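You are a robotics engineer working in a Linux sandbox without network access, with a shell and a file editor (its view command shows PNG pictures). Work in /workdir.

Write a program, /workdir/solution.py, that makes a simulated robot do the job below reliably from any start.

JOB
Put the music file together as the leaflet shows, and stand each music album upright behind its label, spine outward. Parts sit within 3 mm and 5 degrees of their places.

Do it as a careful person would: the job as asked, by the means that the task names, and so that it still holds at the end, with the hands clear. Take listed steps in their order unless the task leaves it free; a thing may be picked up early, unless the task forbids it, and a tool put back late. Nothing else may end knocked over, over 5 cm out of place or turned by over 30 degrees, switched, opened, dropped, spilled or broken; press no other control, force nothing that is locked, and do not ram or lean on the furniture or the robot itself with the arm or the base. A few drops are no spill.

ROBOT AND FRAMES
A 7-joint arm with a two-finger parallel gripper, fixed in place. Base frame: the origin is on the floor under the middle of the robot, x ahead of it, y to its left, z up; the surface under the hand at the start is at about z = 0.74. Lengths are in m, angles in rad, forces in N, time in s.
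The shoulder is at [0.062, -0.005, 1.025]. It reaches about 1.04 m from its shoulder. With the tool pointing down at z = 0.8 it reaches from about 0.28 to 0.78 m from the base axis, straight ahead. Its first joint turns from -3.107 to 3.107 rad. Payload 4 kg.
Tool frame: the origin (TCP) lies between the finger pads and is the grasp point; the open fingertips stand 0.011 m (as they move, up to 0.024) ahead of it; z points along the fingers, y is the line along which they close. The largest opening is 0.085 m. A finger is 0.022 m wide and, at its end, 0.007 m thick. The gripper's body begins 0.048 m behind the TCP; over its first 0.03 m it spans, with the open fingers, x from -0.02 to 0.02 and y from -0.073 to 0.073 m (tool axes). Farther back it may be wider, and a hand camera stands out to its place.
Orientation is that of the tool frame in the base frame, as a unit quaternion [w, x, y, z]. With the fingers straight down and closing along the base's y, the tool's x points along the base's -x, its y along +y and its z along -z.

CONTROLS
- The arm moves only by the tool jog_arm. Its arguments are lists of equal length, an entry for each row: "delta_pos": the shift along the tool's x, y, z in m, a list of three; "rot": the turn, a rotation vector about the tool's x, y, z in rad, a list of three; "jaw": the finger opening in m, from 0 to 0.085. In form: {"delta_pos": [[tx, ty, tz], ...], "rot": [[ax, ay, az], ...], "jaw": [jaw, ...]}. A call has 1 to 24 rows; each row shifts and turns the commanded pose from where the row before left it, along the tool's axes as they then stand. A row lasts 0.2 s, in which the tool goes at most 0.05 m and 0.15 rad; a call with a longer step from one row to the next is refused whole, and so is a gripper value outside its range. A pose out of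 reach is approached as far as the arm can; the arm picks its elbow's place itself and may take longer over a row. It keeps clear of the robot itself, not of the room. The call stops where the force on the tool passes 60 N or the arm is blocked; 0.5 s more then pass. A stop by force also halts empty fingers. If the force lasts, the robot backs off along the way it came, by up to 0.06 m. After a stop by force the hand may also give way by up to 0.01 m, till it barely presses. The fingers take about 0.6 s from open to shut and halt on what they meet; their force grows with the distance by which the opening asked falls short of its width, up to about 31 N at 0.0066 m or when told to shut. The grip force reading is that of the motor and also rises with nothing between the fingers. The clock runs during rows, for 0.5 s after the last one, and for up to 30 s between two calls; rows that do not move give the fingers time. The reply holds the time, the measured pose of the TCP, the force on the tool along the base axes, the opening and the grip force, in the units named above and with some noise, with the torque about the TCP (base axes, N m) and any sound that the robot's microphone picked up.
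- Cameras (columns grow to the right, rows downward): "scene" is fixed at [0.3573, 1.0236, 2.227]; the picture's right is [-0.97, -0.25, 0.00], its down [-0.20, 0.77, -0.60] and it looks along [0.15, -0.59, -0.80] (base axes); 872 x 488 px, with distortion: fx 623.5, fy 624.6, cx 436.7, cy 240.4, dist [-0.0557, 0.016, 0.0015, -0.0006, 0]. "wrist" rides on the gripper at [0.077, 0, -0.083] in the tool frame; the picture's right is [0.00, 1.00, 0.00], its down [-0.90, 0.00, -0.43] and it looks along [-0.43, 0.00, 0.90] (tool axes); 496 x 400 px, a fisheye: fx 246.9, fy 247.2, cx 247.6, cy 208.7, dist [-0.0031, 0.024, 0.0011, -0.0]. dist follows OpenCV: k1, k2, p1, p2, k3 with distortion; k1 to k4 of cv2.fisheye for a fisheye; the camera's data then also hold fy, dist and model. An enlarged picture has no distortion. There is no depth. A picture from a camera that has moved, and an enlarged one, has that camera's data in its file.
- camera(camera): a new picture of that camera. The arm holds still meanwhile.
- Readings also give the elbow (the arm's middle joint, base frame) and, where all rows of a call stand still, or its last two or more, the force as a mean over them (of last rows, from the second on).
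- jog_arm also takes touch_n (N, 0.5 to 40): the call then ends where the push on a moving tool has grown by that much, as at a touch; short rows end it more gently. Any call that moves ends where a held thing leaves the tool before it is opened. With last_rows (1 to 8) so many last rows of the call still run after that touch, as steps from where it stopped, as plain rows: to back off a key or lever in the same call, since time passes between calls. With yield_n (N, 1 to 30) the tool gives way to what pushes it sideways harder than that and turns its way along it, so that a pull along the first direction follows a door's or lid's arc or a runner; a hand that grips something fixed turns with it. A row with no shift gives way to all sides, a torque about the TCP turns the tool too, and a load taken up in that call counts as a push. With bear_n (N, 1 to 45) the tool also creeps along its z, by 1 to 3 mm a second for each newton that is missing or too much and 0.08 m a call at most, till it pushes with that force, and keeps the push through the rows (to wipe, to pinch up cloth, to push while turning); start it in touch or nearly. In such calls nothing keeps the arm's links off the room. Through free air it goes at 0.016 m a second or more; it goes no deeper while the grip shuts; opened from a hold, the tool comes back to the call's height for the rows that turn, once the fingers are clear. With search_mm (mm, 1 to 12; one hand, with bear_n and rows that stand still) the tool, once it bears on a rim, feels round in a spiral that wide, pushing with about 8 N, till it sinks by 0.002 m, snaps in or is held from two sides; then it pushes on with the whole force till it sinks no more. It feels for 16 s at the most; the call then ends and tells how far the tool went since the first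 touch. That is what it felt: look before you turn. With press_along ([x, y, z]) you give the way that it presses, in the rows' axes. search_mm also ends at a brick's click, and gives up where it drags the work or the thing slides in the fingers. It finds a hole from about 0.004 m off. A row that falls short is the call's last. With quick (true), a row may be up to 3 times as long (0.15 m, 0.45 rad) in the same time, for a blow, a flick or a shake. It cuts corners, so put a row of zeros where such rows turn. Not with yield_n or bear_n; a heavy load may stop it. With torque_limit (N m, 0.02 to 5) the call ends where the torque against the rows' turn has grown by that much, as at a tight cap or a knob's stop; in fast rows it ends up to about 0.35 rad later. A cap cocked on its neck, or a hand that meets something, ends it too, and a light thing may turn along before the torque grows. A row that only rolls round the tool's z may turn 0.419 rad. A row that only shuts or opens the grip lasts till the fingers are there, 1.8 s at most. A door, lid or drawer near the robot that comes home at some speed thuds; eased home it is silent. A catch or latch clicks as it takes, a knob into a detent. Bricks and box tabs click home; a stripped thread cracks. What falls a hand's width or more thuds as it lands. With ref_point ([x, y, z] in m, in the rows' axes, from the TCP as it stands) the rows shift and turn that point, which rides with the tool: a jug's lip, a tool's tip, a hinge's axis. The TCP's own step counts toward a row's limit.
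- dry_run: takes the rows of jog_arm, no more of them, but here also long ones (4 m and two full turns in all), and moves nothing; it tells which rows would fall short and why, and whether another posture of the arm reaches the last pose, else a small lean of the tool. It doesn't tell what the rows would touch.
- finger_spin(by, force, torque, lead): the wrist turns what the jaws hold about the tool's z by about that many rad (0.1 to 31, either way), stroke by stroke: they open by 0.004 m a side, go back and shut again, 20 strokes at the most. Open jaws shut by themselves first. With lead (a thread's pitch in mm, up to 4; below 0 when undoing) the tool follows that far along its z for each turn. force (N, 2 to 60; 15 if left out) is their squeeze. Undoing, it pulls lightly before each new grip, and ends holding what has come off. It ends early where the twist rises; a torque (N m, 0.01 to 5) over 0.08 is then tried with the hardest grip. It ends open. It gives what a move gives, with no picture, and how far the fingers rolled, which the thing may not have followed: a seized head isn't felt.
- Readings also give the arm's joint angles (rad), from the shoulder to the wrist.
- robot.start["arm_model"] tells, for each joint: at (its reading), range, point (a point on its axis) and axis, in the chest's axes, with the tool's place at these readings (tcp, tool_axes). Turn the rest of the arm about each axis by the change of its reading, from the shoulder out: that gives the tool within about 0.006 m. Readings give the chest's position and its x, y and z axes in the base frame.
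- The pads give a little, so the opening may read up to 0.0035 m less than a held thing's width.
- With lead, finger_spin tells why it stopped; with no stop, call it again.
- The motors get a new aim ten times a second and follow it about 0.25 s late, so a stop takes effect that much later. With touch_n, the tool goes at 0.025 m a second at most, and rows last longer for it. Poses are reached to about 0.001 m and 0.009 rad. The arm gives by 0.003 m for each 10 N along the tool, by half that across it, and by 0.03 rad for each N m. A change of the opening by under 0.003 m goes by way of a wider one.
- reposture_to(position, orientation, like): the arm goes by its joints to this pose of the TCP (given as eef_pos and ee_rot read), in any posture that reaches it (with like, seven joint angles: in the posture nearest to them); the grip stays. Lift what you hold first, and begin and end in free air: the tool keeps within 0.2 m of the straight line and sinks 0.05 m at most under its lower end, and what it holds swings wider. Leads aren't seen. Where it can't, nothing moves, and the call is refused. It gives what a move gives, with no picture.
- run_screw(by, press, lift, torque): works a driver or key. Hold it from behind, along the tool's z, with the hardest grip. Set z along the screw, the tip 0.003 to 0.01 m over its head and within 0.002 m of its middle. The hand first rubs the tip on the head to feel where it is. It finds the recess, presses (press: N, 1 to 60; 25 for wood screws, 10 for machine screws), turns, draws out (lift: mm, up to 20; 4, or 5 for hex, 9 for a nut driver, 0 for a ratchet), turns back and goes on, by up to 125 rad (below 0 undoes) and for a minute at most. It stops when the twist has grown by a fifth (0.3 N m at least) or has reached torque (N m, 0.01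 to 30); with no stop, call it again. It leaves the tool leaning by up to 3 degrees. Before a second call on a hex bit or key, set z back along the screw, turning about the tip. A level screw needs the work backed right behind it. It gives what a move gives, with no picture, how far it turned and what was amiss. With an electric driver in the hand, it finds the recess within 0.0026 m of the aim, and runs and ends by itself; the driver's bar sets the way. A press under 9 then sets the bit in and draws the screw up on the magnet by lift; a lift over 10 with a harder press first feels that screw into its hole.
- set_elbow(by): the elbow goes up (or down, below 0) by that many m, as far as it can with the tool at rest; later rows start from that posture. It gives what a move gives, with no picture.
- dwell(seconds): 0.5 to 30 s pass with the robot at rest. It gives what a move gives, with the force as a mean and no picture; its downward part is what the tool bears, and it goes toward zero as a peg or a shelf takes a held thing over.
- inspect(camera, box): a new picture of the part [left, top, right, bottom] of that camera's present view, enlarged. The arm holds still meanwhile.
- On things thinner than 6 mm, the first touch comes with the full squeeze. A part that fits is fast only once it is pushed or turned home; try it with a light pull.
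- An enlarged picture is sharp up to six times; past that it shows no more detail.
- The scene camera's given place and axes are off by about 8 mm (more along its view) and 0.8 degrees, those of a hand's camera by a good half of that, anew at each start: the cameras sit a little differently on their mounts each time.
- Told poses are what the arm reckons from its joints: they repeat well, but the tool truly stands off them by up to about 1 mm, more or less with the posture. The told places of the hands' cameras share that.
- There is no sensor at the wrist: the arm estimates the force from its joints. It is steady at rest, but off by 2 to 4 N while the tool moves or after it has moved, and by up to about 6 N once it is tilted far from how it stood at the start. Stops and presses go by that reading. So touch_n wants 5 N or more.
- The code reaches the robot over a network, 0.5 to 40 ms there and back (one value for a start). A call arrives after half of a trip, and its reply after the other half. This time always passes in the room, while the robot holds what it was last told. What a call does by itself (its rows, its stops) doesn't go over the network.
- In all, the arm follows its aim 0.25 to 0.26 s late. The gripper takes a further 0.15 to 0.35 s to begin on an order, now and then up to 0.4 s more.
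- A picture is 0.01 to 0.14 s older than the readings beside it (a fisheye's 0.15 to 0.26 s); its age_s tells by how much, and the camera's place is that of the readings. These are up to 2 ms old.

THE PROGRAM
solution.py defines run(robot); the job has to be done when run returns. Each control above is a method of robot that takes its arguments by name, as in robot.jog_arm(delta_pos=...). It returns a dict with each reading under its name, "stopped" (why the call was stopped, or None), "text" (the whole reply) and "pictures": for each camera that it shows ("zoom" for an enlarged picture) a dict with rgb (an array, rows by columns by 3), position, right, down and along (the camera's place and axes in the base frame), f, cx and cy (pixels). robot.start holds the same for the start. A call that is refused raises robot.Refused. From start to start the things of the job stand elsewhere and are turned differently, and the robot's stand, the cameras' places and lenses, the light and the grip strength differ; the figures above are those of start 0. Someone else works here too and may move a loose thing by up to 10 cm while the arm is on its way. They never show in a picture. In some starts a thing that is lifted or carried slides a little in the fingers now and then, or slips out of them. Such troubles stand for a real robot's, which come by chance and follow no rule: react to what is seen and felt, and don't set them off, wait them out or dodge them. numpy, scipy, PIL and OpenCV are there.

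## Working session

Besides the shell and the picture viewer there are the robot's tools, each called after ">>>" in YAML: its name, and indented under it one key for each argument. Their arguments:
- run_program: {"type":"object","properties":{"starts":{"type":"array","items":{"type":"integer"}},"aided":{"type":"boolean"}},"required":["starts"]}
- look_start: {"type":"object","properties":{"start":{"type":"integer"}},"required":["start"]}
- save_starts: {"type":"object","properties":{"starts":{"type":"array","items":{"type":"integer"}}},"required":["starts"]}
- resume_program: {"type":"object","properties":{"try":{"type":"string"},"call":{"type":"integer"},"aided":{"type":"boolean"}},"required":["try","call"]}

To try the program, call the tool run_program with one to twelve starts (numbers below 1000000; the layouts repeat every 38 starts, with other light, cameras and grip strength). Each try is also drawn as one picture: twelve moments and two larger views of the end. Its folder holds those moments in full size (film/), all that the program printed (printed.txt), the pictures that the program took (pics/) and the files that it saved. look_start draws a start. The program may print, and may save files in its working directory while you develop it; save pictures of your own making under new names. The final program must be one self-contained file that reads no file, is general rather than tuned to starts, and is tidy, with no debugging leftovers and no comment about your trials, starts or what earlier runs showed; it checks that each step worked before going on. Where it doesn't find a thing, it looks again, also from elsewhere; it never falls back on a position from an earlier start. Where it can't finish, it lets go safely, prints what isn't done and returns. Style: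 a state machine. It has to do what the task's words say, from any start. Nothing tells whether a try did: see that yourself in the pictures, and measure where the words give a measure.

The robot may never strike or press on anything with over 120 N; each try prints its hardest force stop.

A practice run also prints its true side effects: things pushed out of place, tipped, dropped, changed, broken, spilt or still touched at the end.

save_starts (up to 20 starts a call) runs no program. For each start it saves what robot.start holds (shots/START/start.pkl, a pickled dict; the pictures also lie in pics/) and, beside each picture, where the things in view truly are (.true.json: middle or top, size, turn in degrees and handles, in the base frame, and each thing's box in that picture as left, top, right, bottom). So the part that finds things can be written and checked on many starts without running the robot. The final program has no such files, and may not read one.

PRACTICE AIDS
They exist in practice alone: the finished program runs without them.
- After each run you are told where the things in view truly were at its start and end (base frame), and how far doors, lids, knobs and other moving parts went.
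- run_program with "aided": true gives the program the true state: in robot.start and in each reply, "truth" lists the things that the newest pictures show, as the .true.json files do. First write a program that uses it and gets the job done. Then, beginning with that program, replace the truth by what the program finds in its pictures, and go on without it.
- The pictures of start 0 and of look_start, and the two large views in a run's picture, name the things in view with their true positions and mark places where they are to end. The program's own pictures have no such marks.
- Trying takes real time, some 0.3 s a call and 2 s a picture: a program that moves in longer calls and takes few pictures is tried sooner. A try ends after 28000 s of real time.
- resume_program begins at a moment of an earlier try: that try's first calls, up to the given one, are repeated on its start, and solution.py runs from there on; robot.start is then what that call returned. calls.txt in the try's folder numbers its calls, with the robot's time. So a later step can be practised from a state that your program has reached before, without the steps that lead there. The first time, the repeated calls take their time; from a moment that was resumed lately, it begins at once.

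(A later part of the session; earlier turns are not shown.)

```bash
cd /workdir; cat dev/s/d_arm.py; cat dev/z_debug.py; cat dev/ev.sh; head -60 runs/037_start110/log.txt | cut -c1-220
```

```text
# ---------------------------------------------------------------- moving

class Trouble(Exception):
    """A step did not work out."""


class Blocked(Trouble):
    """The hand or the held part met something."""


class Short(Blocked):
    """The arm does not get to a pose along a straight line."""


class Dropped(Trouble):
    """The held part has left the fingers."""


class Slid(Trouble):
    """The held part no longer hangs in the fingers as it has to."""


class Stuck(Trouble):
    """The part does not go into its place, and may have turned in the fingers."""


class Unseen(Trouble):
    """A thing does not show where it was looked for."""


def fingertip(opening):
    """How far the fingertips stand ahead of the tool's origin."""
    return 24 - 13 * ((opening - 10) / 75) ** 2


def hand_points(opening, gap=False):
    """Points that fill the fingers, maybe the gap too, the gripper, the wrist and the camera."""
    half, tip = opening / 2, fingertip(opening)
    inner = 0 if gap else half
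    boxes = [((-11, inner, tip - 20), (11, half + 9, tip)), ((-12, inner, -20), (12, half + 16, tip - 20)),
             ((-21, half, -48), (21, half + 36, -17)), ((-23, 0, -110), (23, 74, -46)),
             ((-46, 0, -330), (46, 46, -85)), ((40, 0, -115), (102, 26, -66))]
    grids = [np.meshgrid(*(np.linspace(a, b, 2 + int((b - a) / 7)) for a, b in zip(*box))) for box in boxes]
    points = np.concatenate([np.reshape(grid, (3, -1)).T for grid in grids])
    return np.r_[points, points * (1, -1, 1)]


def label_grips(label):
    """Poses of the tool with its fingertips round a fallen label, each with the width there."""
    ways = [(0, z) for z in (44, 38, 31, 24, 17, 11)] + [(2, 31)] + [(1, z) for z in (44, 31, 17)]
    leans = (0, 12, -12, 24, -24, 45, -45, 35, -35)
    for depth, (axis, z), lean in itertools.product((6, 3.5, 1, -1.4, -3.9), ways, leans):
        corner = depth + 11 * np.tan(np.radians(abs(lean)))     # of the pads, past the label's middle
        if abs(label[2, axis]) < 0.4 and corner > 0.9:
            y = label[:3, axis] * (1 if label[1, axis] < 0 else -1)
            x = np.cross(y, (0, 0, -1)) / norm(y[:2])
            tip = frame(np.c_[x, y, np.cross(x, y)], apply(label, (0, 0, z))) @ pitch(lean)
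            width = LABEL.size[axis]
            for turn in (0, 180):
                yield tip @ shift(z=depth - fingertip(width)) @ yaw(turn), width


def board_grips(shape):
    """Ways to pinch a flat part at its rim, the surest first.

    Each is the tool's pose in the part's frame before the fingers shut, its pose once they have
    drawn the part straight, and the opening to come with.
    """
    points, grips = shape.skin(6000)[0], []
    body = hand_points(0)
    body = body[(abs(body[:, 1]) < 1) & (body[:, 2] < -40)]
    for lean in range(-90, 91, 15):
        across, _, along = apply(inv(pointing(lean)), points).T
        for x, depth in itertools.product(np.arange(across.min() + 9, across.max() - 9, 10), (28, 18, 11)):
            line = along[abs(across - x) < 3]
            pad = pointing(lean) @ shift(x, 0, line.min() + depth / 2)
            lever = abs(pad[0, 3]) + abs(x - across.mean())
            for turn in (0, 180):
                back = shift(z=depth / 2 - fingertip(20)) @ yaw(turn)
                if np.ptp(line) < depth + 5 or shape.covers(apply(pad @ back, body), 8).any():
                    continue
                for askew in (0, 12, -12, 24, -24, 36, -36, 48, -48):
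                    opening = round(shape.size[1] + 12 + depth * np.tan(np.radians(abs(askew))))
                    risk = 2 * abs(askew) - 1.5 * depth + lever / 5 + abs(lean - 20) / 5 + turn / 12
                    grips.append((risk, pad @ roll(askew) @ back, pad @ back, opening))
    return [grip[1:] for grip in sorted(grips, key=lambda grip: grip[0])]


class Relief:
    """How high some (shape, pose) solids stand over the mat, on a grid of 1 mm round a pose."""

    SIZE = 1400

    def __init__(self, middle, solids):
        self.grid = shift(self.SIZE / 2, self.SIZE / 2) @ inv(middle)
        heights = np.zeros((self.SIZE, self.SIZE), np.float32)
        tops = [apply(self.grid @ pose, [(x0, y0, z), (x1, y0, z), (x1, y1, z), (x0, y1, z)])
                for shape, pose in solids for (x0, y0, _), (x1, y1, z) in shape.boxes]
        for top in sorted(tops, key=lambda top: top[0, 2]):
            cv2.fillConvexPoly(heights, np.int32(top[:, 1::-1].round()), top[0, 2])
        self.heights = cv2.dilate(heights, np.ones((5, 5)))

    def clearance(self, pose, points):
        points = apply(self.grid @ pose, points)
        x, y = np.clip(points[:, :2].round().astype(int), 0, self.SIZE - 1).T
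        return (points[:, 2] - self.heights[x, y]).min()


class Arm:
    """Moves the tool through poses and keeps the latest readings."""

    FARTHEST, NEAREST = 722.0, 270.0

    def __init__(self, robot):
        self.robot = robot
        model = robot.start["arm_model"]
        chest = frame(np.transpose(robot.start["chest axes"]),
                      np.multiply(robot.start["chest position"], 1000))
        self.zero, self.limits = np.array(model["at"]), np.array(model["range"])
        self.pivots = apply(chest, np.multiply(model["point"], 1000))
        self.axes = np.array(model["axis"]) @ chest[:3, :3].T
        self.axes /= norm(self.axes, axis=1, keepdims=True)
        self.home = chest @ frame(Rotation.from_matrix(np.transpose(model["tool_axes"])).as_matrix(),
                                  np.multiply(model["tcp"], 1000))
        self.shoulder, self.wrist = self.pivots[1], apply(inv(self.home), self.pivots[5])
        self.upper_arm, self.forearm = norm(np.diff(self.pivots[1::2], axis=0), axis=1)
        self.jaw, self.holding = 85.0, False
        self.read(robot.start)
        self.aim = self.pose

    def read(self, reply):
        w, x, y, z = reply["ee_rot"]
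        self.pose = frame(Rotation.from_quat([x, y, z, w]).as_matrix(),
                          np.multiply(reply["eef_pos"], 1000))
        self.force = np.array(reply.get("mean force", reply["contact_force"]))
        self.opening = reply["gripper_width"] * 1000
        self.joints = np.array(reply["joint angles"])
        return reply

    def level(self):
        """Whether the fingers point ahead rather than down."""
        return leaning(self.aim) > 60

    def stretch(self, pose):
        return norm(apply(pose, self.wrist) - self.shoulder)

    def bend(self, pose):
        """The angle between the forearm and the fingers, with the elbow on top."""
        x, y, z = apply(pose, self.wrist) - self.shoulder
        reach = self.stretch(pose)
        cosine = (self.forearm ** 2 + reach ** 2 - self.upper_arm ** 2) / (2 * self.forearm * reach)
        slope = np.arcsin(z / reach) - np.arccos(np.clip(cosine, -1, 1))
        forearm = np.r_[np.cos(slope) * np.array([x, y]) / np.hypot(x, y), np.sin(slope)]
        return np.degrees(np.arccos(np.clip(forearm @ pose[:3, 2], -1, 1)))

    def reachable(self, pose):
        """The pose, drawn back where it is too far, and moved off where the arm would meet itself."""
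        for _ in range(200):
            wrist = apply(pose, self.wrist) - self.shoulder
            if norm(wrist) > self.FARTHEST:
                pose = shift(x=-2) @ pose
            elif norm(wrist - (0, 0, 420)) < 270:
                pose = shift(x=2) @ pose
            elif self.bend(pose) > 110:
                out = norm(wrist[:2])
                pose = (shift(*wrist[:2] * -2 / out) if out > 280 else shift(z=-2)) @ pose
            elif norm(wrist) < self.NEAREST:
                pose = shift(z=2) @ pose
            else:
                break
        return pose

    def at_ease(self, pose, most_lean):
        """Whether the arm works well at a pose: in reach, the fingers neither too flat nor turned back."""
        wrist = apply(pose, self.wrist) - self.shoulder
        return (norm(wrist[:2]) > 250 and self.NEAREST < norm(wrist) < self.FARTHEST - 15
                and leaning(pose) < most_lean and pose[0, 2] > -0.3)

    def attains(self, pose):
        """Whether the joints' ranges allow a pose."""
        return norm(untwist(inv(pose) @ self.forward(self.posture(pose)))) < 2

    def forward(self, joints):
        """The tool's pose at these joint angles."""
        motion = np.eye(4)
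        for pivot, axis, angle in zip(self.pivots, self.axes, joints - self.zero):
            motion = motion @ twist(np.r_[pivot, np.degrees(axis * angle)]) @ shift(*-pivot)
        return motion @ self.home

    def posture(self, goal):
        """Joint angles for a pose, with the elbow on top and the forearm hardly rolled."""
        def misses(joints):
            error = untwist(inv(goal) @ self.forward(joints))
            return np.r_[error[:3] / 5, error[3:], joints[2]]

        x, y, _ = apply(goal, self.wrist) - self.shoulder
        bearing, lean = np.arctan2(y, x), np.radians(leaning(goal))
        righting = Rotation.align_vectors([(0, 0, -1)], [goal[:3, 2]])[0].as_matrix()
        side = yaw(-np.degrees(bearing))[:3, :3] @ righting @ goal[:3, :3]
        spin = np.arctan2(side[0, 1], -side[1, 1])
        low, high = self.limits.T + ((0.04,), (-0.04,))
        start = np.clip([bearing, 0.3, 0, 1.5, 0, 1.4 - 1.5 * lean, spin], low, high)
        return least_squares(misses, start, bounds=(low, high), max_nfev=30).x

    def reposture(self, goal, joints):
        x, y, z, w = Rotation.from_matrix(goal[:3, :3]).as_quat()
        reply = self.robot.reposture_to(position=(goal[:3, 3] / 1000).tolist(),
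                                        orientation=[w, x, y, z], like=joints.tolist())
        self.settle(self.read(reply), goal)

    def swing(self, goal):
        """Go through free air by the joints, in one go or in two; failing that, in a straight line."""
        joints = self.posture(goal)
        between = (self.joints + joints) / 2
        halfway = self.forward(between)
        halfway[2, 3] = max(halfway[2, 3], min(goal[2, 3], self.aim[2, 3]))
        for legs in ([(goal, joints)], [(halfway, between), (goal, joints)]):
            with contextlib.suppress(self.robot.Refused):
                for leg in legs:
                    self.reposture(*leg)
                return
        self.move(goal)

    def move(self, *goals, step=45.0, turn=8.0, rest=2, touch=None):
        """Go along straight lines, by at most step and turn in each row, then rest some rows."""
        poses = [self.aim]
        for goal in goals:
            start = poses[-1]
            line, arc = goal[:3, 3] - start[:3, 3], untwist(inv(start) @ goal) * (0, 0, 0, 1, 1, 1)
            count = int(max(1, np.ceil(norm(line) / step - 1e-6), np.ceil(norm(arc) / turn - 1e-6)))
            poses += [shift(*line * k / count) @ start @ twist(arc * k / count)
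                      for k in range(1, count + 1)]
        poses += poses[-1:] * rest
        for first in range(0, len(poses) - 1, 24):
            batch = poses[first:first + 25]
            rows = np.array([untwist(inv(a) @ b) for a, b in zip(batch, batch[1:])])
            reply = self.robot.jog_arm(delta_pos=(rows[:, :3] / 1000).tolist(),
                                       rot=np.radians(rows[:, 3:]).tolist(),
                                       jaw=[self.jaw / 1000] * len(rows),
                                       **({"touch_n": touch} if touch else {}))
            self.settle(self.read(reply), batch[-1])

    def settle(self, reply, goal):
        arrived = not reply["stopped"] and distance(self.pose, goal) < 8
        self.aim = goal if arrived else self.pose
        if self.holding and (self.opening < 1.2 or "left the tool" in (reply["stopped"] or "")):
            self.holding = False
            raise Dropped("the part left the fingers")
        if not arrived:
            raise Blocked(reply["stopped"]) if reply["stopped"] else Short("the arm fell short")

    def grip(self, opening):
        self.jaw, self.holding = min(opening, 85.0), False
        self.move(self.aim, rest=0)

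    def rise(self, height, **options):
        """Go straight up to a height of the tool, drawing back as the arm's reach demands."""
        way = height - self.aim[2, 3]
        if way > 0.5:
            shares = np.linspace(0, 1, 2 + int(way / 45))[1:]
            poses = [self.reachable(shift(z=way * share) @ self.aim) for share in shares]
            try:
                self.move(*poses, **options)
            except Short:
                self.swing(self.forward(self.posture(poses[-1])))




# ================================================================ DEV WRAPPER (not part of the final program)
import pickle, builtins, traceback
np.set_printoptions(precision=1, suppress=True, linewidth=220)
class D: n = 0; t = 0; truth = []; job = None; last = {}; stop_after = None; until = None
def log(*a):
    with open('log.txt', 'a') as f: builtins.print(f'{D.t:5.0f}', *a, file=f)
def print(*a): log('PRINT', *a); builtins.print(f'{D.t:.0f}', *a)
NAMES = {'mirror panel': 'mirror panel', 'divider': 'file divider', 'label': 'file label', 'album': 'music album'}
def terr(name, shape, pose):
    c = apply(pose, (0, 0, shape.size[2] / 2)); L = [t for t in D.truth if t['name'] == name]
    if not L: return ''
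    t = min(L, key=lambda t: norm(np.multiply(t['centre'], 1e3) - c))
    return f"err {c - np.multiply(t['centre'], 1e3)} tyaw {t['yaw']} tilt {t['tilt']}"
def perr(part, pose=None): return terr(NAMES[part.kind.name], part.kind.shape, part.pose if pose is None else pose)
def pz(P): return np.r_[P[:3, 3], heading(P)]
def wrap(cls, name, after=None, before=None):
    f = getattr(cls, name) if cls else globals()[name]
    def g(*a, **k):
        if before: before(*a, **k)
        r = f(*a, **k)
        if after: after(r, *a, **k)
        return r
    setattr(cls, name, g) if cls else globals().__setitem__(name, g)
def note(reply):
    D.t = reply.get('t', D.t)
    if reply.get('truth'): D.truth = reply['truth']
    for l in reply.get('text', '').split('\n'):
        if 'heard' in l: log('   SOUND', l[:120])
class Spy:
    def __init__(s, r): s.r = r; s.start = r.start; s.Refused = r.Refused
    def __getattr__(s, n):
        def f(**k):
            drop = n == 'jog_arm' and dropping(s, k)
            try: o = getattr(s.r, n)(**k)
            except s.r.Refused as e: log('   REFUSED', n, str(e)[:200]); raise
            note(o)
            if drop: a = D.job.arm; a.read(o); a.aim, a.holding = a.pose, False; D.job.part.troubles = min(D.job.part.troubles, 3); raise Dropped('test')
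            if o['stopped']: log('   STOP', n, o['stopped'].split(';')[0][:110], 'F', o.get('contact_force'))
            if 'short' in o['text']: log('   SHORT', o['text'][:200])
            if n == 'reposture_to' and abs(np.subtract(o['joint angles'], k['like'])).max() > 0.3: log('   POSTURE', np.round(k['like'], 2).tolist(), o['joint angles'])
            return o
        return f
def saved(v, eye, picture):
    D.n += 1; j = D.job
    pickle.dump(dict(pic=picture, w=eye.arm.opening / 1e3, lens=eye.lens.copy(), balance=eye.balance, truth=D.truth,
        file=j and j.file, held=j and j.held, part=j and j.part and (j.part.kind.name, j.part.kind is STANDING, j.part.colour, j.part.pose),
        parts=j and [(p.kind.name, p.kind is STANDING, p.colour, p.goal, p.pose, p.done) for p in j.parts], homes=j and [p.home for p in j.parts], firsts=j and [p.first for p in j.parts], fallen=j and j.fallen, slots=j and j.album_slots, extra=j and getattr(j, 'faces', None)), open(f'v{D.n:03d}.pkl', 'wb'))
wrap(Eye, 'view', saved)
wrap(Scan, 'best', lambda r, *a, **k: D.last.__setitem__('scan', max(round(r[1], 2), D.last.get('scan', 0))) or D.last.setdefault('scans', []).append(round(r[1], 2)))
wrap(None, 'fit', lambda r, *a, **k: D.last.setdefault('fit', []).append(round(float(r[1]), 2)))
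wrap(Job, 'look_in_hand', lambda r, j, drops: log('   sag', f'v{D.n}', np.round([drops[r[1].argmax()], r[1].max()], 2).tolist()))
wrap(None, 'read_order', lambda r, *a, **k: log('   order', f'v{D.n}', r))
wrap(None, 'calibrate', lambda r, v, p, lens: log('   cal', np.round(lens, 2).tolist(), pz(r[0]), round(r[1], 2), terr('music file', FILE, r[0]), take()))
def take():
    s = f"v{D.n} scan {D.last.get('scan')} fit {D.last.get('fit')}"; D.last.clear(); return s
wrap(Job, 'measure', lambda r, j, p, *a: log('   measure', take(), pz(p.pose), perr(p)))
wrap(Job, 'track_file', lambda r, j, v: log('   file', take(), pz(j.file), terr('music file', FILE, j.file)))
wrap(Job, 'check_hold', lambda r, j: log('   hold', take(), 'grip', inv(j.held)[:3, 3], perr(j.part, j.arm.aim @ j.held)))
wrap(Job, 'verify', lambda r, j, p, v: log('   verify', p.name(), take(), untwist(inv(j.file @ p.goal) @ p.pose), p.done, perr(p)))
wrap(Job, 'react', lambda r, j, s, t: log('   REACT', take(), '->', r.name))
def surveyed(r, j):
    log('   scores', f'v{D.n}', D.last.get('scans')); D.last.clear()
    for p in j.parts:
        if not p.done: log('     ', p.name(), None if p.pose is None else (pz(inv(j.file) @ p.pose), perr(p)))
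    if D.stop_after == 'survey': raise SystemExit
wrap(Job, 'survey', surveyed)
_feel = Job.feel_down
def feel(j, path, start, end, *a, **k):
    D.forces = []
    try:
        for h in _feel(j, path, start, end, *a, **k): D.forces.append(f'BEAR@{h:.0f}'); yield h
    finally: log('   feel', start, ' '.join(D.forces[-26:])); D.forces = None
Job.feel_down = feel; D.forces = None
wrap(Job, 'bring', lambda r, j, *a, **k: D.forces is not None and D.forces.append(f'{j.arm.force[2]:.1f}'))
wrap(Job, 'lower', lambda r, j, *a: log('   lower', round(r, 1), 'F', j.arm.force))
for _s in State:
    if _s is not State.DONE: wrap(Job, _s.name.lower(), before=lambda j, _s=_s: log(_s.name, j.part.name() if j.part else '', j.arm.joints, take() if D.last else ''))
wrap(Job, 'find_rack', lambda r, j: log('   rack', take(), pz(inv(j.file) @ j.rack)))
wrap(None, 'find_colour', lambda r, *a: log('   spot', f'v{D.n}', r[0], round(float(r[1]), 2)))
wrap(None, 'fit_outline', lambda r, *a: log('   outline', f'v{D.n}', r[0][:3, 3], round(r[1], 2)))
wrap(None, 'right_way_up', lambda r, *a: log('   fallen top', np.round(r[:3, 2], 2).tolist(), 'tilt', round(np.degrees(np.arccos(r[2, 2]))), 'x', np.round(r[:3, 0], 2).tolist(), terr('file label', LABEL, r)))
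wrap(Job, 'plan_label_grip', lambda r, j: log('   plan', r[2].name, r[1], 'tip', apply(inv(j.fallen) @ r[0], (0, 0, fingertip(r[1]))), 'z', np.round(r[0][:3, 2], 2).tolist(), 'x', np.round(r[0][:3, 0], 2).tolist()))
wrap(Job, 'pick_up_label', lambda r, j: log('   picked', round(j.arm.opening, 1), j.arm.joints))
wrap(Job, 'pick_up_board', lambda r, j: log('   picked', round(j.arm.opening, 1), j.arm.joints))
def relpose(j, P): return f"{(inv(j.file) @ P @ shift(z=j.part.kind.shape.size[2] / 2))[:3, 3]} rot {untwist(inv(j.file) @ P)[3:]} tilt {np.degrees(np.arccos(min(1, P[2, 2]))):.0f}"
wrap(Job, 'search_board', lambda r, j: log('   board', f'v{D.n}', relpose(j, j.fallen), perr(j.part, j.fallen), 'cover', D.last.pop('cover', None), r.name))
wrap(None, 'evolve', lambda r, *a: D.last.__setitem__('cover', round(r[1], 3)))
wrap(Job, 'plan_board_grip', lambda r, j: log('   plan', r[2], 'tip', apply(inv(j.fallen) @ r[0], (0, 0, 24)), 'askew', round(norm(untwist(inv(j.fallen) @ r[0] @ r[1])[3:])), 'z', np.round(r[0][:3, 2], 2).tolist(), 'x', np.round(r[0][:3, 0], 2).tolist(), 'lean', round(leaning(inv(r[1])))))
wrap(Arm, 'grip', lambda r, a, o: D.job and D.job.fallen is not None and log('   grip', o, '->', round(a.opening, 1), a.force))
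D.drops = None; D.state = None
def dropping(s, k):
    j = D.job
    if not (D.drops and D.state in ('CARRY', 'STAND_UP') and j.arm.holding): return False
    what = D.drops(j)
    if what is None: return False
    P = j.arm.aim
    for i, (d, r) in enumerate(zip(k['delta_pos'], k['rot'])):
        P = P @ twist(np.r_[np.multiply(d, 1e3), np.degrees(r)]); Q = inv(j.file) @ P @ j.held
        if (Q[2, 3] > what[1] if what[0] == 'z' else abs(Q[1, 3]) < what[1] or i == len(k['rot']) - 1 and abs(Q[1, 3]) < 75):
            n = min(len(k['rot']), i + 4); k['delta_pos'], k['rot'] = k['delta_pos'][:n] + [[0, 0, 0]] * 4, k['rot'][:n] + [[0, 0, 0]] * 4
            k['jaw'] = k['jaw'][:i] + [(j.part.kind.shape.size[1] + 4) / 1e3] * (n - i + 4)
            for q in k: k[q] = k[q][:24]
            log('   TESTDROP', what, Q[:3, 3]); j.part.tests = getattr(j.part, 'tests', 0) + 1
            return True
    return False
wrap(Job, 'fly_to', lambda r, j, *a: log('   place', (inv(j.file) @ r)[:3, 3], j.arm.joints))
RESUME = []
def restore(robot):
    def when(e): return [float(l.split()[1]) for l in open(f'/workdir/runs/{e[0]}/calls.txt') if l.split()[0] == str(e[1])][0]
    run, call, view, state, *more = min(RESUME, key=lambda e: abs(when(e) - robot.start['t']))
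    start = pickle.load(open(f"/workdir/shots/{run.split('start')[1].split('_')[0]}/start.pkl", 'rb'))
    spy = Spy(robot); spy.start = {**start, **{k: v for k, v in robot.start.items() if k != 'pictures'}}
    job = Job(spy); D.job = job; note(robot.start)
    p = pickle.load(open(f'/workdir/runs/{run}/v{view:03d}.pkl', 'rb'))
    job.eye.lens[:], job.eye.balance, job.file = p['lens'], p['balance'], p['file']
    K = {'mirror panel': MIRROR, 'divider': WALL, 'label': TAG, 'album': LYING}
    job.parts = [Part(STANDING if q[1] else K[q[0]], q[2], q[3], q[4], q[4], q[5]) for q in p['parts']]
    first = next(f['parts'] for f in (pickle.load(open(f'/workdir/runs/{run}/v{n:03d}.pkl', 'rb')) for n in range(15, 60)) if f['part']) if not p.get('homes') else None
    for q, h in zip(job.parts, p.get('homes') or [f[4] for f in first]): q.home = h
    for q, f in zip(job.parts, next(f['parts'] for f in (pickle.load(open(f'/workdir/runs/{run}/v{n:03d}.pkl', 'rb')) for n in range(15, 60)) if f['part']) if not p.get('firsts') else [[0] * 4 + [f] for f in p['firsts']]): q.first = f[4] if p.get('firsts') or f[4] is None else f[4]
    job.album_slots = p.get('slots') or [q.pose @ shift(x=-30) for q in job.parts if q.kind is LYING][:1]
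    if p['part']: job.part = [q for q in job.parts if q.kind.name == p['part'][0] and q.colour == p['part'][2] and (q.pose is p['part'][3] or (q.pose is not None and p['part'][3] is not None and np.allclose(q.pose, p['part'][3])))][0]
    job.held, job.surveys = p['held'], 1
    job.arm.holding = bool(robot.start['grip_force'] > 15 and 1.2 < job.arm.opening < 17); job.arm.jaw = 0 if job.arm.holding else round(job.arm.opening)
    return job, State[state], more
def run(robot):
    D.job = None
    if RESUME: job, state, more = restore(robot)
    else: job, state, more = Job(Spy(robot)), State.FIND_FILE, ()
    D.job = job
    try:
        for f in more: f(job)
        while state is not State.DONE:
            D.state = state.name
            try: state = getattr(job, state.name.lower())()
            except (Trouble, robot.Refused, ValueError) as trouble:
                if not isinstance(trouble, Trouble): print('BUG', traceback.format_exc()[-400:])
                state = job.react(state, trouble)
            if D.until and D.until(job, state): break
    except SystemExit: pass
    except Exception: print(traceback.format_exc()[-900:])
    for t in D.truth: log('END', t['name'], t['centre'], t.get('yaw'), t.get('tilt'))
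#!/bin/bash
# events of a run between two times
grep -E "^ *[0-9]+ " runs/$1/log.txt | awk -v a=$2 -v b=$3 '$1>=a && $1<=b' | grep -v -E "REACT|STOP jog_arm stopped in row [0-9]+: the force on the tool changed" | cut -c1-${4:-190} | head -${5:-60}
    0 FIND_FILE  [ 0.7  0.  -0.1  1.6  0.   1.5  2.4] 
    8    POSTURE [-0.0, 0.0, -0.0, 1.65, -0.0, 1.14, 0.0] [0.302, -0.005, 0.305, 1.655, 0.0, 1.145, 0.005]
   18 CALIBRATE  [-0.6  0.1  0.   1.5 -0.2  1.2  0.6] v4 scan 0.43 fit None
   63    cal [1.92, 0.55, -3.13, -0.3, -0.26, -0.31, -0.61] [674.6  -0.6 747.2  -0. ] 0.92  v10 scan 0.69 fit [0.96, 0.9, 0.9, 0.93, 0.94, 0.9]
   63 READ_LEAFLET  [ 0.3  0.4  0.   1.5  0.1  0.9 -0.3] 
   69    order v11 ['green', 'yellow', 'purple', 'red', 'blue']
   73    order v12 ['green', 'yellow', 'purple', 'red', 'blue']
   73 SURVEY  [ 0.2  0.2  0.   1.8  0.3  0.4 -0.4] 
   89    scores v20 [0.46, 0.51, 0.45, 0.46, 0.57, 0.58, 0.62, 0.6, 0.59, 0.54, 0.18, 0.36, 0.12, 0.36, 0.27]
   89       copper mirror panel (array([ 11.5, 336. ,   6. ,  -0.5]), '')
   89       pink divider (array([ 11.5, 258. ,   6. ,  -0.5]), '')
   89       pink divider (array([ 13. , 298.5,   6. ,  -0.5]), '')
   89       pink divider (array([ 11.5, 178.5,   6. ,  -0.5]), '')
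   89       pink divider (array([ 11.5, 219. ,   6. ,  -0.5]), '')
   89       green label (array([-152.,  212.,    6.,   84.]), '')
   89       yellow label (array([-153.,  356.,    6.,   90.]), '')
   89       purple label (array([-154.,  164.,    6.,   90.]), '')
   89       red label (array([-153.,  308.,    6.,   84.]), '')
   89       blue label (array([-154.,  261.,    6.,   90.]), '')
   89       green album (array([ -20. , -265.5,    6. ,   -0.5]), '')
   89       yellow album (array([ -18.5, -357. ,    6. ,   -0.5]), '')
   89       purple album (array([ -18.5, -219. ,    6. ,   -0.5]), '')
   89       red album (array([ -18.5, -310.5,    6. ,   -0.5]), '')
   89       blue album (array([ -18.5, -174. ,    6. ,   -0.5]), '')
   89 CHOOSE  [-0.5  0.9  0.   0.5 -0.   1.7  0.5] 
   89 DRAW_FILE copper mirror panel [-0.5  0.9  0.   0.5 -0.   1.7  0.5] 
  105    file v21 scan None fit [0.9] [674.6  -0.6 746.5  -0. ] 
  115    file v22 scan 0.7 fit [0.47, 0.89] [640.6  -0.4 746.1  -0.1] 
  115 CHOOSE copper mirror panel [-0.   0.6 -0.   1.3  0.   1.3  0. ] 
  115 LOCATE copper mirror panel [-0.   0.6 -0.   1.3  0.   1.3  0. ] 
  121    measure v23 scan 0.34 fit [0.59] [666.4 337.3 753.2  -4. ] 
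  122    measure v24 scan 0.25 fit [0.5] [663.3 336.9 753.2  -3.9] 
  122 GRASP copper mirror panel [ 0.6  0.9  0.   0.9  0.2  1.2 -0.7] 
  127    sag v25 [13.6, 0.04]
  129    sag v26 [29.8, 0.04]
  129    hold v26 scan None fit None grip [ -0.2   0.  128.2] 
  134    STOP jog_arm stopped in row 12: the force on the tool changed by as much as was asked F [0.4, -0.8, 1.7]
  134    lower -0.2 F [ 0.4 -0.8  1.7]
  135 PRINT grasp (copper mirror panel): it does not show in the fingers as it should
  135    REACT v26 scan None fit None -> WITHDRAW
  135 WITHDRAW copper mirror panel [ 0.6  0.9  0.   1.   0.2  1.  -0.7] 
  137 LOCATE copper mirror panel [ 0.6  0.9  0.   0.9  0.1  1.2 -0.7] 
  140    measure v27 scan 0.37 fit [0.84] [685.  329.8 753.2  -2.8] 
  142    measure v28 scan 0.37 fit [0.71] [686.1 331.3 753.2  -3.2] 
  142 GRASP copper mirror panel [ 0.6  0.9  0.   0.8  0.1  1.2 -0.6] 
  147    sag v29 [7.0, 0.5]
  149    sag v30 [0.0, 0.54]
  149    hold v30 scan None fit [1.0] grip [  1.2   0.2 128. ] 
  150 CARRY copper mirror panel [ 0.6  0.8  0.   1.1  0.1  1.  -0.7] 
  156    file v31 scan None fit [0.97] [640.9  -0.2 746.7  -0. ] 
  156    sag v32 [-1.4, 0.74]
  156    hold v32 scan None fit [0.9] grip [  1.2   0.3 126.6] 
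  156 INSERT copper mirror panel [-0.2  0.9 -0.4  0.4  0.1  1.8  1.5] 
  158    file v33 scan None fit [0.97] [641.1  -0.4 746.9  -0.1] 
  158    sag v34 [-0.4, 0.68]
  158    hold v34 scan None fit [1.0] grip [  1.2   0.3 126.2] 
  167    feel 142 -1.7 -1.4 -0.8 -2.0 -2.1 -1.1 -2.2
  178    feel 133 -1.3 -2.0 -2.7 -0.7 -0.4 -0.0 1.7
  188    STOP jog_arm stopped in row 9: the force on the tool changed by as much as was asked F [1.3, -0.7, 1.0]
  188    lower 2.0 F [ 1.3 -0.7  1. ]
```

```bash
cd /workdir; cat dev/t.py; cat dev/t21.py; cat dev/s/c_vision.py | head -260
```

```text
import pickle,glob,time,sys,os
os.chdir('/workdir')
for f in sorted(glob.glob('dev/s/[a-c]_*.py')): exec(compile(open(f).read(),f,'exec'),globals()) if 0 else None
exec(compile(''.join(open(f).read() for f in sorted(glob.glob('dev/s/[a-e]_*.py'))),'sol','exec'),globals())
sys.path.insert(0,'dev'); from mont import mont
np.set_printoptions(precision=2,suppress=True,linewidth=200)
def load(f,lens):
    p=pickle.load(open(f if f.endswith('.pkl') else f+'.pkl','rb')); v=View(p['pic'],p['w']*1e3,lens,p.get('balance',np.ones(3))); v.truth=p['truth']; v.name=f; return v
def tr(v,name): return [t for t in v.truth if t['name']==name]
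def overlay(v,items,z=2,solids=()):
    im=cv2.resize(v.image[...,::-1].clip(0,255).astype(np.uint8),None,fx=z,fy=z,interpolation=cv2.INTER_CUBIC)
    for sh,P in items:
        X=apply(P,sh.points); ok=v.shows(X,[(sh,P),*solids])
        for u,o in zip(v.project(X),ok):
            if abs(u).max()<5000: cv2.circle(im,(int(u[0]*z+z/2),int(u[1]*z+z/2)),1,(0,255,255) if o else (255,0,0),-1)
    cv2.putText(im,v.name[-14:],(3,14),0,0.5,(0,255,255),1)
    return im
def pz(P): return np.r_[P[:3,3],heading(P)]
KINDS={'mirror panel':MIRROR,'divider':WALL,'label':TAG,'album':LYING}
def L(run,n):
    f=f'runs/{run}/v{n:03d}.pkl'; p=pickle.load(open(f,'rb')); v=load(f,p['lens']); v.p=p; v.name=f'{run[:3]}.{run[9:]} v{n}'
    if p['part']: v.kind=STANDING if p['part'][1] else KINDS[p['part'][0]]; v.colour=p['part'][2]
    return v
def bgr(v,z=1):
    im=cv2.resize((255*(v.image[...,::-1].clip(0,255)/255)**0.75).astype(np.uint8),None,fx=z,fy=z,interpolation=cv2.INTER_CUBIC if z>=1 else cv2.INTER_AREA); cv2.putText(im,v.name,(3,14),0,0.5,(0,255,255),1); return im
def marks(v,pts,z=1,im=None,col=(0,255,255)):
    im=bgr(v,z) if im is None else im
    for u in v.project(np.array(pts)): 
        if abs(u).max()<5000: cv2.circle(im,(int(u[0]*z+z/2),int(u[1]*z+z/2)),2,col,-1)
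    return im
exec(open('/workdir/dev/t.py').read())
run=sys.argv[1]
ims=[bgr(L(run,int(n)),1) for n in sys.argv[3:]]
mont(ims,'pics/a.png',int(sys.argv[2]))
# ---------------------------------------------------------------- seeing

CAMERA_MOUNT = shift(77, 0, -83) @ pitch(-25.5) @ yaw(90)


def entry(origin, rays, boxes):
    """After how many of its own lengths each ray from the origin enters one of the boxes."""
    rays = np.where(abs(rays) < 1e-9, 1e-9, rays)[:, None]
    first, second = (boxes[:, 0] + 0.2 - origin) / rays, (boxes[:, 1] - 0.2 - origin) / rays
    enter, leave = np.minimum(first, second).max(2), np.maximum(first, second).min(2)
    return np.where((enter < leave) & (leave > 0), enter, np.inf).min(1)


class View:
    """A picture of the hand camera. lens holds the error of its mount and focal length."""

    def __init__(self, picture, opening, lens, balance):
        self.image = cv2.GaussianBlur(np.float32(picture["rgb"] * balance), (0, 0), 0.7)
        axes = np.array([picture["right"], picture["down"], picture["along"]]).T
        self.told = frame(Rotation.from_matrix(axes).as_matrix(),
                          np.multiply(picture["position"], 1000))
        self.tool = self.told @ inv(CAMERA_MOUNT)
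        self.focal = np.array([picture["f"], picture.get("fy", picture["f"])])
        self.centre = np.array([picture["cx"], picture["cy"]])
        self.fisheye = np.r_[1, picture["dist"]] if picture.get("model") == "fisheye" else None
        self.lens = lens
        half = opening / 2
        self.hand = np.array([[(-13, half - 0.5, -25), (13, half + 14, 26)],
                              [(-13, -half - 14, -25), (13, 0.5 - half, 26)],
                              [(-21, half - 0.5, -45), (21, half + 36, -17)],
                              [(-21, -half - 36, -45), (21, 0.5 - half, -17)],
                              [(-22, -76, -160), (22, 76, -46)]])

    def camera(self, lens=None):
        return self.told @ twist(self.lens if lens is None else lens)

    def project(self, points, lens=None):
        lens = self.lens if lens is None else lens
        local = apply(inv(self.camera(lens)), points)
        if self.fisheye is None:
            scale = 1 / np.maximum(local[..., 2], 1e-3)
        else:
            radius = np.hypot(local[..., 0], local[..., 1]) + 1e-9
            angle = np.arctan2(radius, local[..., 2])
            scale = angle * np.polyval(self.fisheye[::-1], angle ** 2) / radius
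        return self.centre + local[..., :2] * scale[..., None] * self.focal * (1 + lens[6] / 100)

    def contains(self, pixels, margin=4):
        size = np.array(self.image.shape[1::-1])
        return ((pixels > margin) & (pixels < size - 1 - margin)).all(-1)

    def rays(self, step=1):
        """The directions in which the pixels of an enlarged picture look, at a depth of one."""
        rows, columns = np.mgrid[:self.image.shape[0]:step, :self.image.shape[1]:step]
        flat = (np.dstack([columns, rows]) - self.centre) / self.focal / (1 + self.lens[6] / 100)
        return np.dstack([flat, np.ones(rows.shape)]) @ self.camera()[:3, :3].T

    def reach(self, rays, solids):
        """After how many of their own lengths rays meet the hand or a (shape, pose) solid."""
        eye, flat = self.camera()[:3, 3], rays.reshape(-1, 3)
        bodies = [(self.hand, self.tool)] + [(shape.boxes, pose) for shape, pose in solids]
        return np.min([entry(apply(inv(pose), eye), flat @ pose[:3, :3], boxes)
                       for boxes, pose in bodies], 0).reshape(rays.shape[:-1])

    def shows(self, points, solids=()):
        """Which points lie in the picture, behind neither the hand nor a solid."""
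        return self.contains(self.project(points)) & (self.reach(points - self.camera()[:3, 3], solids) >= 1)

    def sample(self, pixels):
        rows_columns = [pixels[..., 1], pixels[..., 0]]
        return np.stack([map_coordinates(self.image[..., channel], rows_columns, order=1,
                                         mode="nearest") for channel in range(3)], -1)


def likeness(rgb, colour):
    """From 0 to 1, how much pixels have the named colour."""
    hsv = cv2.cvtColor(np.float32(rgb).reshape(-1, 1, 3), cv2.COLOR_RGB2HSV)
    hue, saturation, value = np.moveaxis(hsv.reshape(np.shape(rgb)), -1, 0)
    middle, spread, palest, deepest = COLOURS[colour]
    off = abs((hue - middle + 180) % 360 - 180) / spread
    return (np.clip(3 - 2 * off, 0, 1) * np.clip((value - 18) / 14, 0, 1)
            * np.clip(1 + np.minimum(saturation - palest, deepest - saturation) / 0.1, 0, 1))


class Scan:
    """Scores a shape at every shift within the plane of a pose, for several turns about its z."""

    def __init__(self, shape, pose, views, span, turns, step, colour=None, solids=()):
        self.pose, self.views, self.step, self.colour = pose, views, step, colour
        self.solids, self.layers = solids, {}
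        self.span = np.ceil(np.divide(span, step)).astype(int)
        outline = np.r_[shape.points, shape.painted, shape.bare]
        rim = np.max([abs(apply(yaw(turn), outline)[:, :2]).max(0) for turn in turns], 0)
        self.rim = (rim / step).astype(int) + 2
        self.scores, self.turns = np.zeros((2, *2 * self.span + 1), np.float32)
        for turn in turns:
            score = self.score(shape, yaw(turn))
            better = score > self.scores
            self.scores[better], self.turns[better] = score[better], turn
        self.layers.clear()

    def places(self, span, height):
        xs, ys = np.mgrid[-span[0]:span[0] + 1, -span[1]:span[1] + 1] * self.step
        return apply(self.pose, np.stack([xs, ys, np.full(xs.shape, height)], -1))

    def layer(self, height):
        """The pictures laid onto a plane: edge strength in eight directions, then the colour."""
        height = round(height / self.step) * self.step
        if height in self.layers:
            return self.layers[height]
        points = self.places(self.span + self.rim, height)
        size, coarse = points.shape[:2], points[::4, ::4]
        edges, paint = np.zeros((8, *size), np.float32), np.ones(size, np.float32)
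        seen = np.zeros(size, np.float32)
        for view in self.views:
            rays = coarse - view.camera()[:3, 3]
            shown = view.shows(coarse.reshape(-1, 3), self.solids).reshape(coarse.shape[:2])
            shown &= norm(rays[..., :2], axis=2) < -1.3 * rays[..., 2]
            if not shown.any():
                continue
            shown = shown.repeat(4, 0).repeat(4, 1)[:size[0], :size[1]]
            flat = cv2.remap(view.image, np.float32(view.project(points)), None, cv2.INTER_LINEAR)
            dx, dy = np.gradient(cv2.GaussianBlur(flat, (0, 0), 0.6), axis=(0, 1))
            xx, xy, yy = (dx * dx).sum(2), (dx * dy).sum(2), (dy * dy).sum(2)
            steep = [np.sqrt(np.maximum(xx * c * c + 2 * xy * c * s + yy * s * s, 0))
                     for c, s in np.float32([(np.cos(a), np.sin(a)) for a in np.arange(8) * np.pi / 8])]
            for k in range(8):
                edges[k] += shown * np.maximum(steep[k] - steep[k - 4], 0) / (steep[k] + 8)
            if self.colour:
                paint = np.where(shown, np.minimum(paint, likeness(flat, self.colour)), paint)
            seen += shown
        lacking = np.maximum(min(2, len(self.views)) - seen, 0)
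        shares = np.r_[edges + 0.15 * lacking, [paint * seen]] / (seen + lacking)
        self.layers[height] = np.uint8(255 * shares + 0.5)
        return self.layers[height]

    def mean(self, points, channels):
        total = np.zeros(2 * self.span + 1, np.float32)
        for point, channel in zip(points, channels):
            x, y = self.rim + np.round(point[:2] / self.step).astype(int)
            total += self.layer(point[2])[channel, x:x + total.shape[0], y:y + total.shape[1]]
        return total / 255 / max(1, len(points))

    def score(self, shape, turn):
        """High only where the edges on all sides show, and the colour fills the shape alone."""
        points, inward = apply(turn, shape.points), apply(turn, shape.inward)
        directions = np.round(np.arctan2(inward[:, 1], inward[:, 0]) * 8 / np.pi).astype(int) % 8
        sides = [np.equal(shape.groups, group) for group in sorted(set(shape.groups))]
        score = np.exp(np.average([np.log(self.mean(points[side], directions[side]) + 0.05)
                                   for side in sides], 0, [side.sum() ** 0.5 for side in sides]))
        if self.colour:
            paint = self.mean(apply(turn, shape.painted), itertools.repeat(8))
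            spill = self.mean(apply(turn, shape.bare), itertools.repeat(8))
            score = score * (0.1 + 0.9 * paint) * (1 - 0.7 * spill)
        return score

    def best(self, taken=(), margin=12):
        """The best (pose, score) that keeps off the footprints of some (shape, pose) solids."""
        places, scores = self.places(self.span, 0), self.scores
        for shape, pose in taken:
            off = abs(apply(inv(pose), places)[..., :2]) - shape.size[:2] / 2
            scores = scores * (off.max(2) > (12 if shape is LABEL else margin))
        index = np.unravel_index(scores.argmax(), scores.shape)
        return frame(self.pose[:3, :3], places[index]) @ yaw(self.turns[index]), float(scores[index])


class Matches:
    """The edges that a view shows within some mm of where a shape's edges are expected."""

    def __init__(self, shape, pose, view, radius, solids=()):
        points = apply(pose, shape.points)
        index = np.flatnonzero(view.shows(points, [(shape, pose), *solids]))
        self.view, self.expected = view, len(index)
        pixels = view.project(points[index])
        along = view.project(apply(pose, (shape.points + 0.1 * shape.along)[index])) - pixels
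        inward = view.project(apply(pose, (shape.points + 0.1 * shape.inward)[index])) - pixels
        along /= norm(along, axis=1, keepdims=True) + 1e-12
        normal = along[:, ::-1] * (-1, 1)
        normal *= np.where((inward * normal).sum(1) < 0, -1, 1)[:, None]
        self.scale = view.focal[0] / norm(points - view.camera()[:3, 3], axis=1).mean()
        extent = max(2.0, radius * self.scale)
        offsets = np.arange(-extent - 1.5, extent + 1.51, 0.5)
        across = pixels[:, None] + normal[:, None] * offsets[:, None]
        profile = np.mean([view.sample(across + k * along[:, None]) for k in (-1.5, 0, 1.5)], 0)
        slope, offsets = (profile[:, 4:] - profile[:, :-4]) / 2, offsets[3:-3]
        slope = slope.mean(2) if shape.pale else norm(slope, axis=2) / np.sqrt(3)
        before, top, after = slope[:, :-2], slope[:, 1:-1], slope[:, 2:]
        peaks = top * (top >= np.maximum(before, after)) * np.exp(-0.5 * (offsets / extent) ** 2)
        peak = peaks.argmax(1)
        before, top, after = (part[np.arange(len(peak)), peak] for part in (before, top, after))
        found = peaks.max(1) > 1.5
        offset = offsets[peak] + (before - after) / np.minimum(before - 2 * top + after, -1e-6) / 4
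        self.index, self.normal = index[found], normal[found]
        self.points = shape.points[self.index]
        self.pixels = (pixels + normal * offset[:, None])[found]
        self.weight = np.minimum(top[found] / 8, 1)

    def misses(self, pose, lens=None):
        """How far the edges found lie from those of the shape at this pose, in mm."""
        pixels = self.view.project(apply(pose, self.points), lens)
        return ((pixels - self.pixels) * self.normal).sum(1) / self.scale

    def tolerance(self):
        return max(0.25, 0.45 / self.scale)


def robust_solve(misses, weights, values, sigmas):
    """Gauss-Newton with Cauchy weights, and a prior that draws the values toward zero."""
    values, free = np.array(values, float), np.flatnonzero(sigmas)
    prior = np.diag(1 / np.square(np.array(sigmas, float)[free]))
    for _ in range(5):
        now = misses(values)
        slopes = np.array([(misses(values + 0.01 * unit) - now) / 0.01
                           for unit in np.eye(len(values))[free]])
        weighted = slopes * weights / (1 + (now / 2) ** 2)
        values[free] -= np.linalg.solve(weighted @ slopes.T + prior,
                                        weighted @ now + prior @ values[free])
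    return values


def fit(shape, pose, views, sigmas, radii=(1.5, 1.0, 0.7), solids=()):
    """Refine a pose. Also gives the share of the edges in view that are where they should be."""
    values = np.zeros(6)
    for radius in radii:
        sets = [Matches(shape, pose @ twist(values), view, radius, solids) for view in views]

        def misses(values):
            return np.concatenate([m.misses(pose @ twist(values)) / m.tolerance() for m in sets])

        values = robust_solve(misses, np.concatenate([m.weight for m in sets]), values, sigmas)
    support = (abs(misses(values)) < 2.5).sum() / max(12, sum(m.expected for m in sets))
    return pose @ twist(values), support


def calibrate(views, poses, lens):
    """Find the camera's error from views of the file and its pose in each. Gives the true pose."""
    sigmas = np.r_[4, 4, 8, 0.7, 0.7, 0.7, 0.3, 9, 9, 9, 0, 0, 2, [0.3] * 3 * len(views)]
    values = np.r_[lens, np.zeros(len(sigmas) - 7)]
    start = shift(*poses[0][:3, 3]) @ yaw(heading(poses[0]))

    def placed(values):
        return [shift(*play) @ start @ twist(values[7:13]) for play in values[13:].reshape(-1, 3)]

    def misses(values):
        return np.concatenate([m.misses(pose, values[:7]) / m.tolerance()
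                               for m, pose in zip(sets, placed(values))])

    for radius in (1.0, 1.0, 0.7):
        sets = [Matches(FILE, pose, view, radius) for view, pose in zip(views, poses)]
        for _ in range(2):
            values = robust_solve(misses, np.concatenate([m.weight for m in sets]) / 4, values, sigmas)
        lens[:], poses = values[:7], placed(values)
    support = (abs(misses(values)) < 2.5).sum() / max(1, sum(m.expected for m in sets))
    return start @ twist(values[7:13]), support


def end_evidence(shape, pose, view, drops, end, back, colour):
    """For each drop below the pose, how clearly the part's edge runs up to this end and stops."""
    def pixels(offset):
        return view.project(apply(pose, np.add(end, offset)) - drops[:, None] * (0, 0, 1))
```

```bash
cd /workdir; python3 dev/t21.py 037_start110 2 23 24 27 28; for r in runs/037_start1*; do echo $r $(grep -A2 -m1 "LOCATE copper" $r/log.txt | grep measure | cut -c8-70); done
```

```text
runs/037_start100 measure v21 scan 0.41 fit [0.93] [585.3 436.7 753.5 -0.2] measure v22 scan 0.45 fit [0.88] [585.1 436.8 753.5 -0.3]
runs/037_start101 measure v21 scan 0.42 fit [0.48] [585.3 387.9 752.7 -1.9] measure v22 scan 0.39 fit [0.71] [585.1 387.8 752.7 -1.3]
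runs/037_start102 measure v21 scan 0.44 fit [1.0] [636.1 386.4 753. -0.4] measure v22 scan 0.48 fit [0.77] [637.2 388.2 753. -1.8]
runs/037_start103 measure v21 scan 0.44 fit [1.0] [585. 436.7 753.2 -0.2] measure v22 scan 0.44 fit [0.93] [584.6 436.7 753.2 -0.2]
runs/037_start104 measure v23 scan 0.45 fit [0.98] [684.6 336.1 752.4 -0.4] measure v24 scan 0.42 fit [0.6] [685.4 334.5 752.4 1.3]
runs/037_start105 measure v23 scan 0.44 fit [0.98] [684.1 336.5 752.8 -0.3] measure v24 scan 0.35 fit [0.75] [683.4 338.3 752.8 -1.8]
runs/037_start106 measure v21 scan 0.39 fit [0.98] [584.4 437. 753. -0.3] measure v22 scan 0.38 fit [0.71] [584.6 438.5 753. -1.2]
runs/037_start107 measure v21 scan 0.45 fit [0.95] [635. 437. 753.1 -0.3] measure v22 scan 0.41 fit [0.9] [636.4 437.3 753.1 0.1]
runs/037_start108 measure v21 scan 0.43 fit [0.95] [585.5 385.6 752.6 -0.5] measure v22 scan 0.38 fit [0.81] [586.9 386. 752.6 -0.4]
runs/037_start109 measure v21 scan 0.39 fit [0.59] [636.7 234.9 752.8 1.4] measure v22 scan 0.4 fit [0.69] [638. 234.8 752.8 1.3]
runs/037_start110 measure v23 scan 0.34 fit [0.59] [666.4 337.3 753.2 -4. ] measure v24 scan 0.25 fit [0.5] [663.3 336.9 753.2 -3.9]
runs/037_start111 measure v21 scan 0.42 fit [0.93] [635.3 288. 753.7 -0.1] measure v22 scan 0.41 fit [0.53] [635. 286.4 753.7 1.3]
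```

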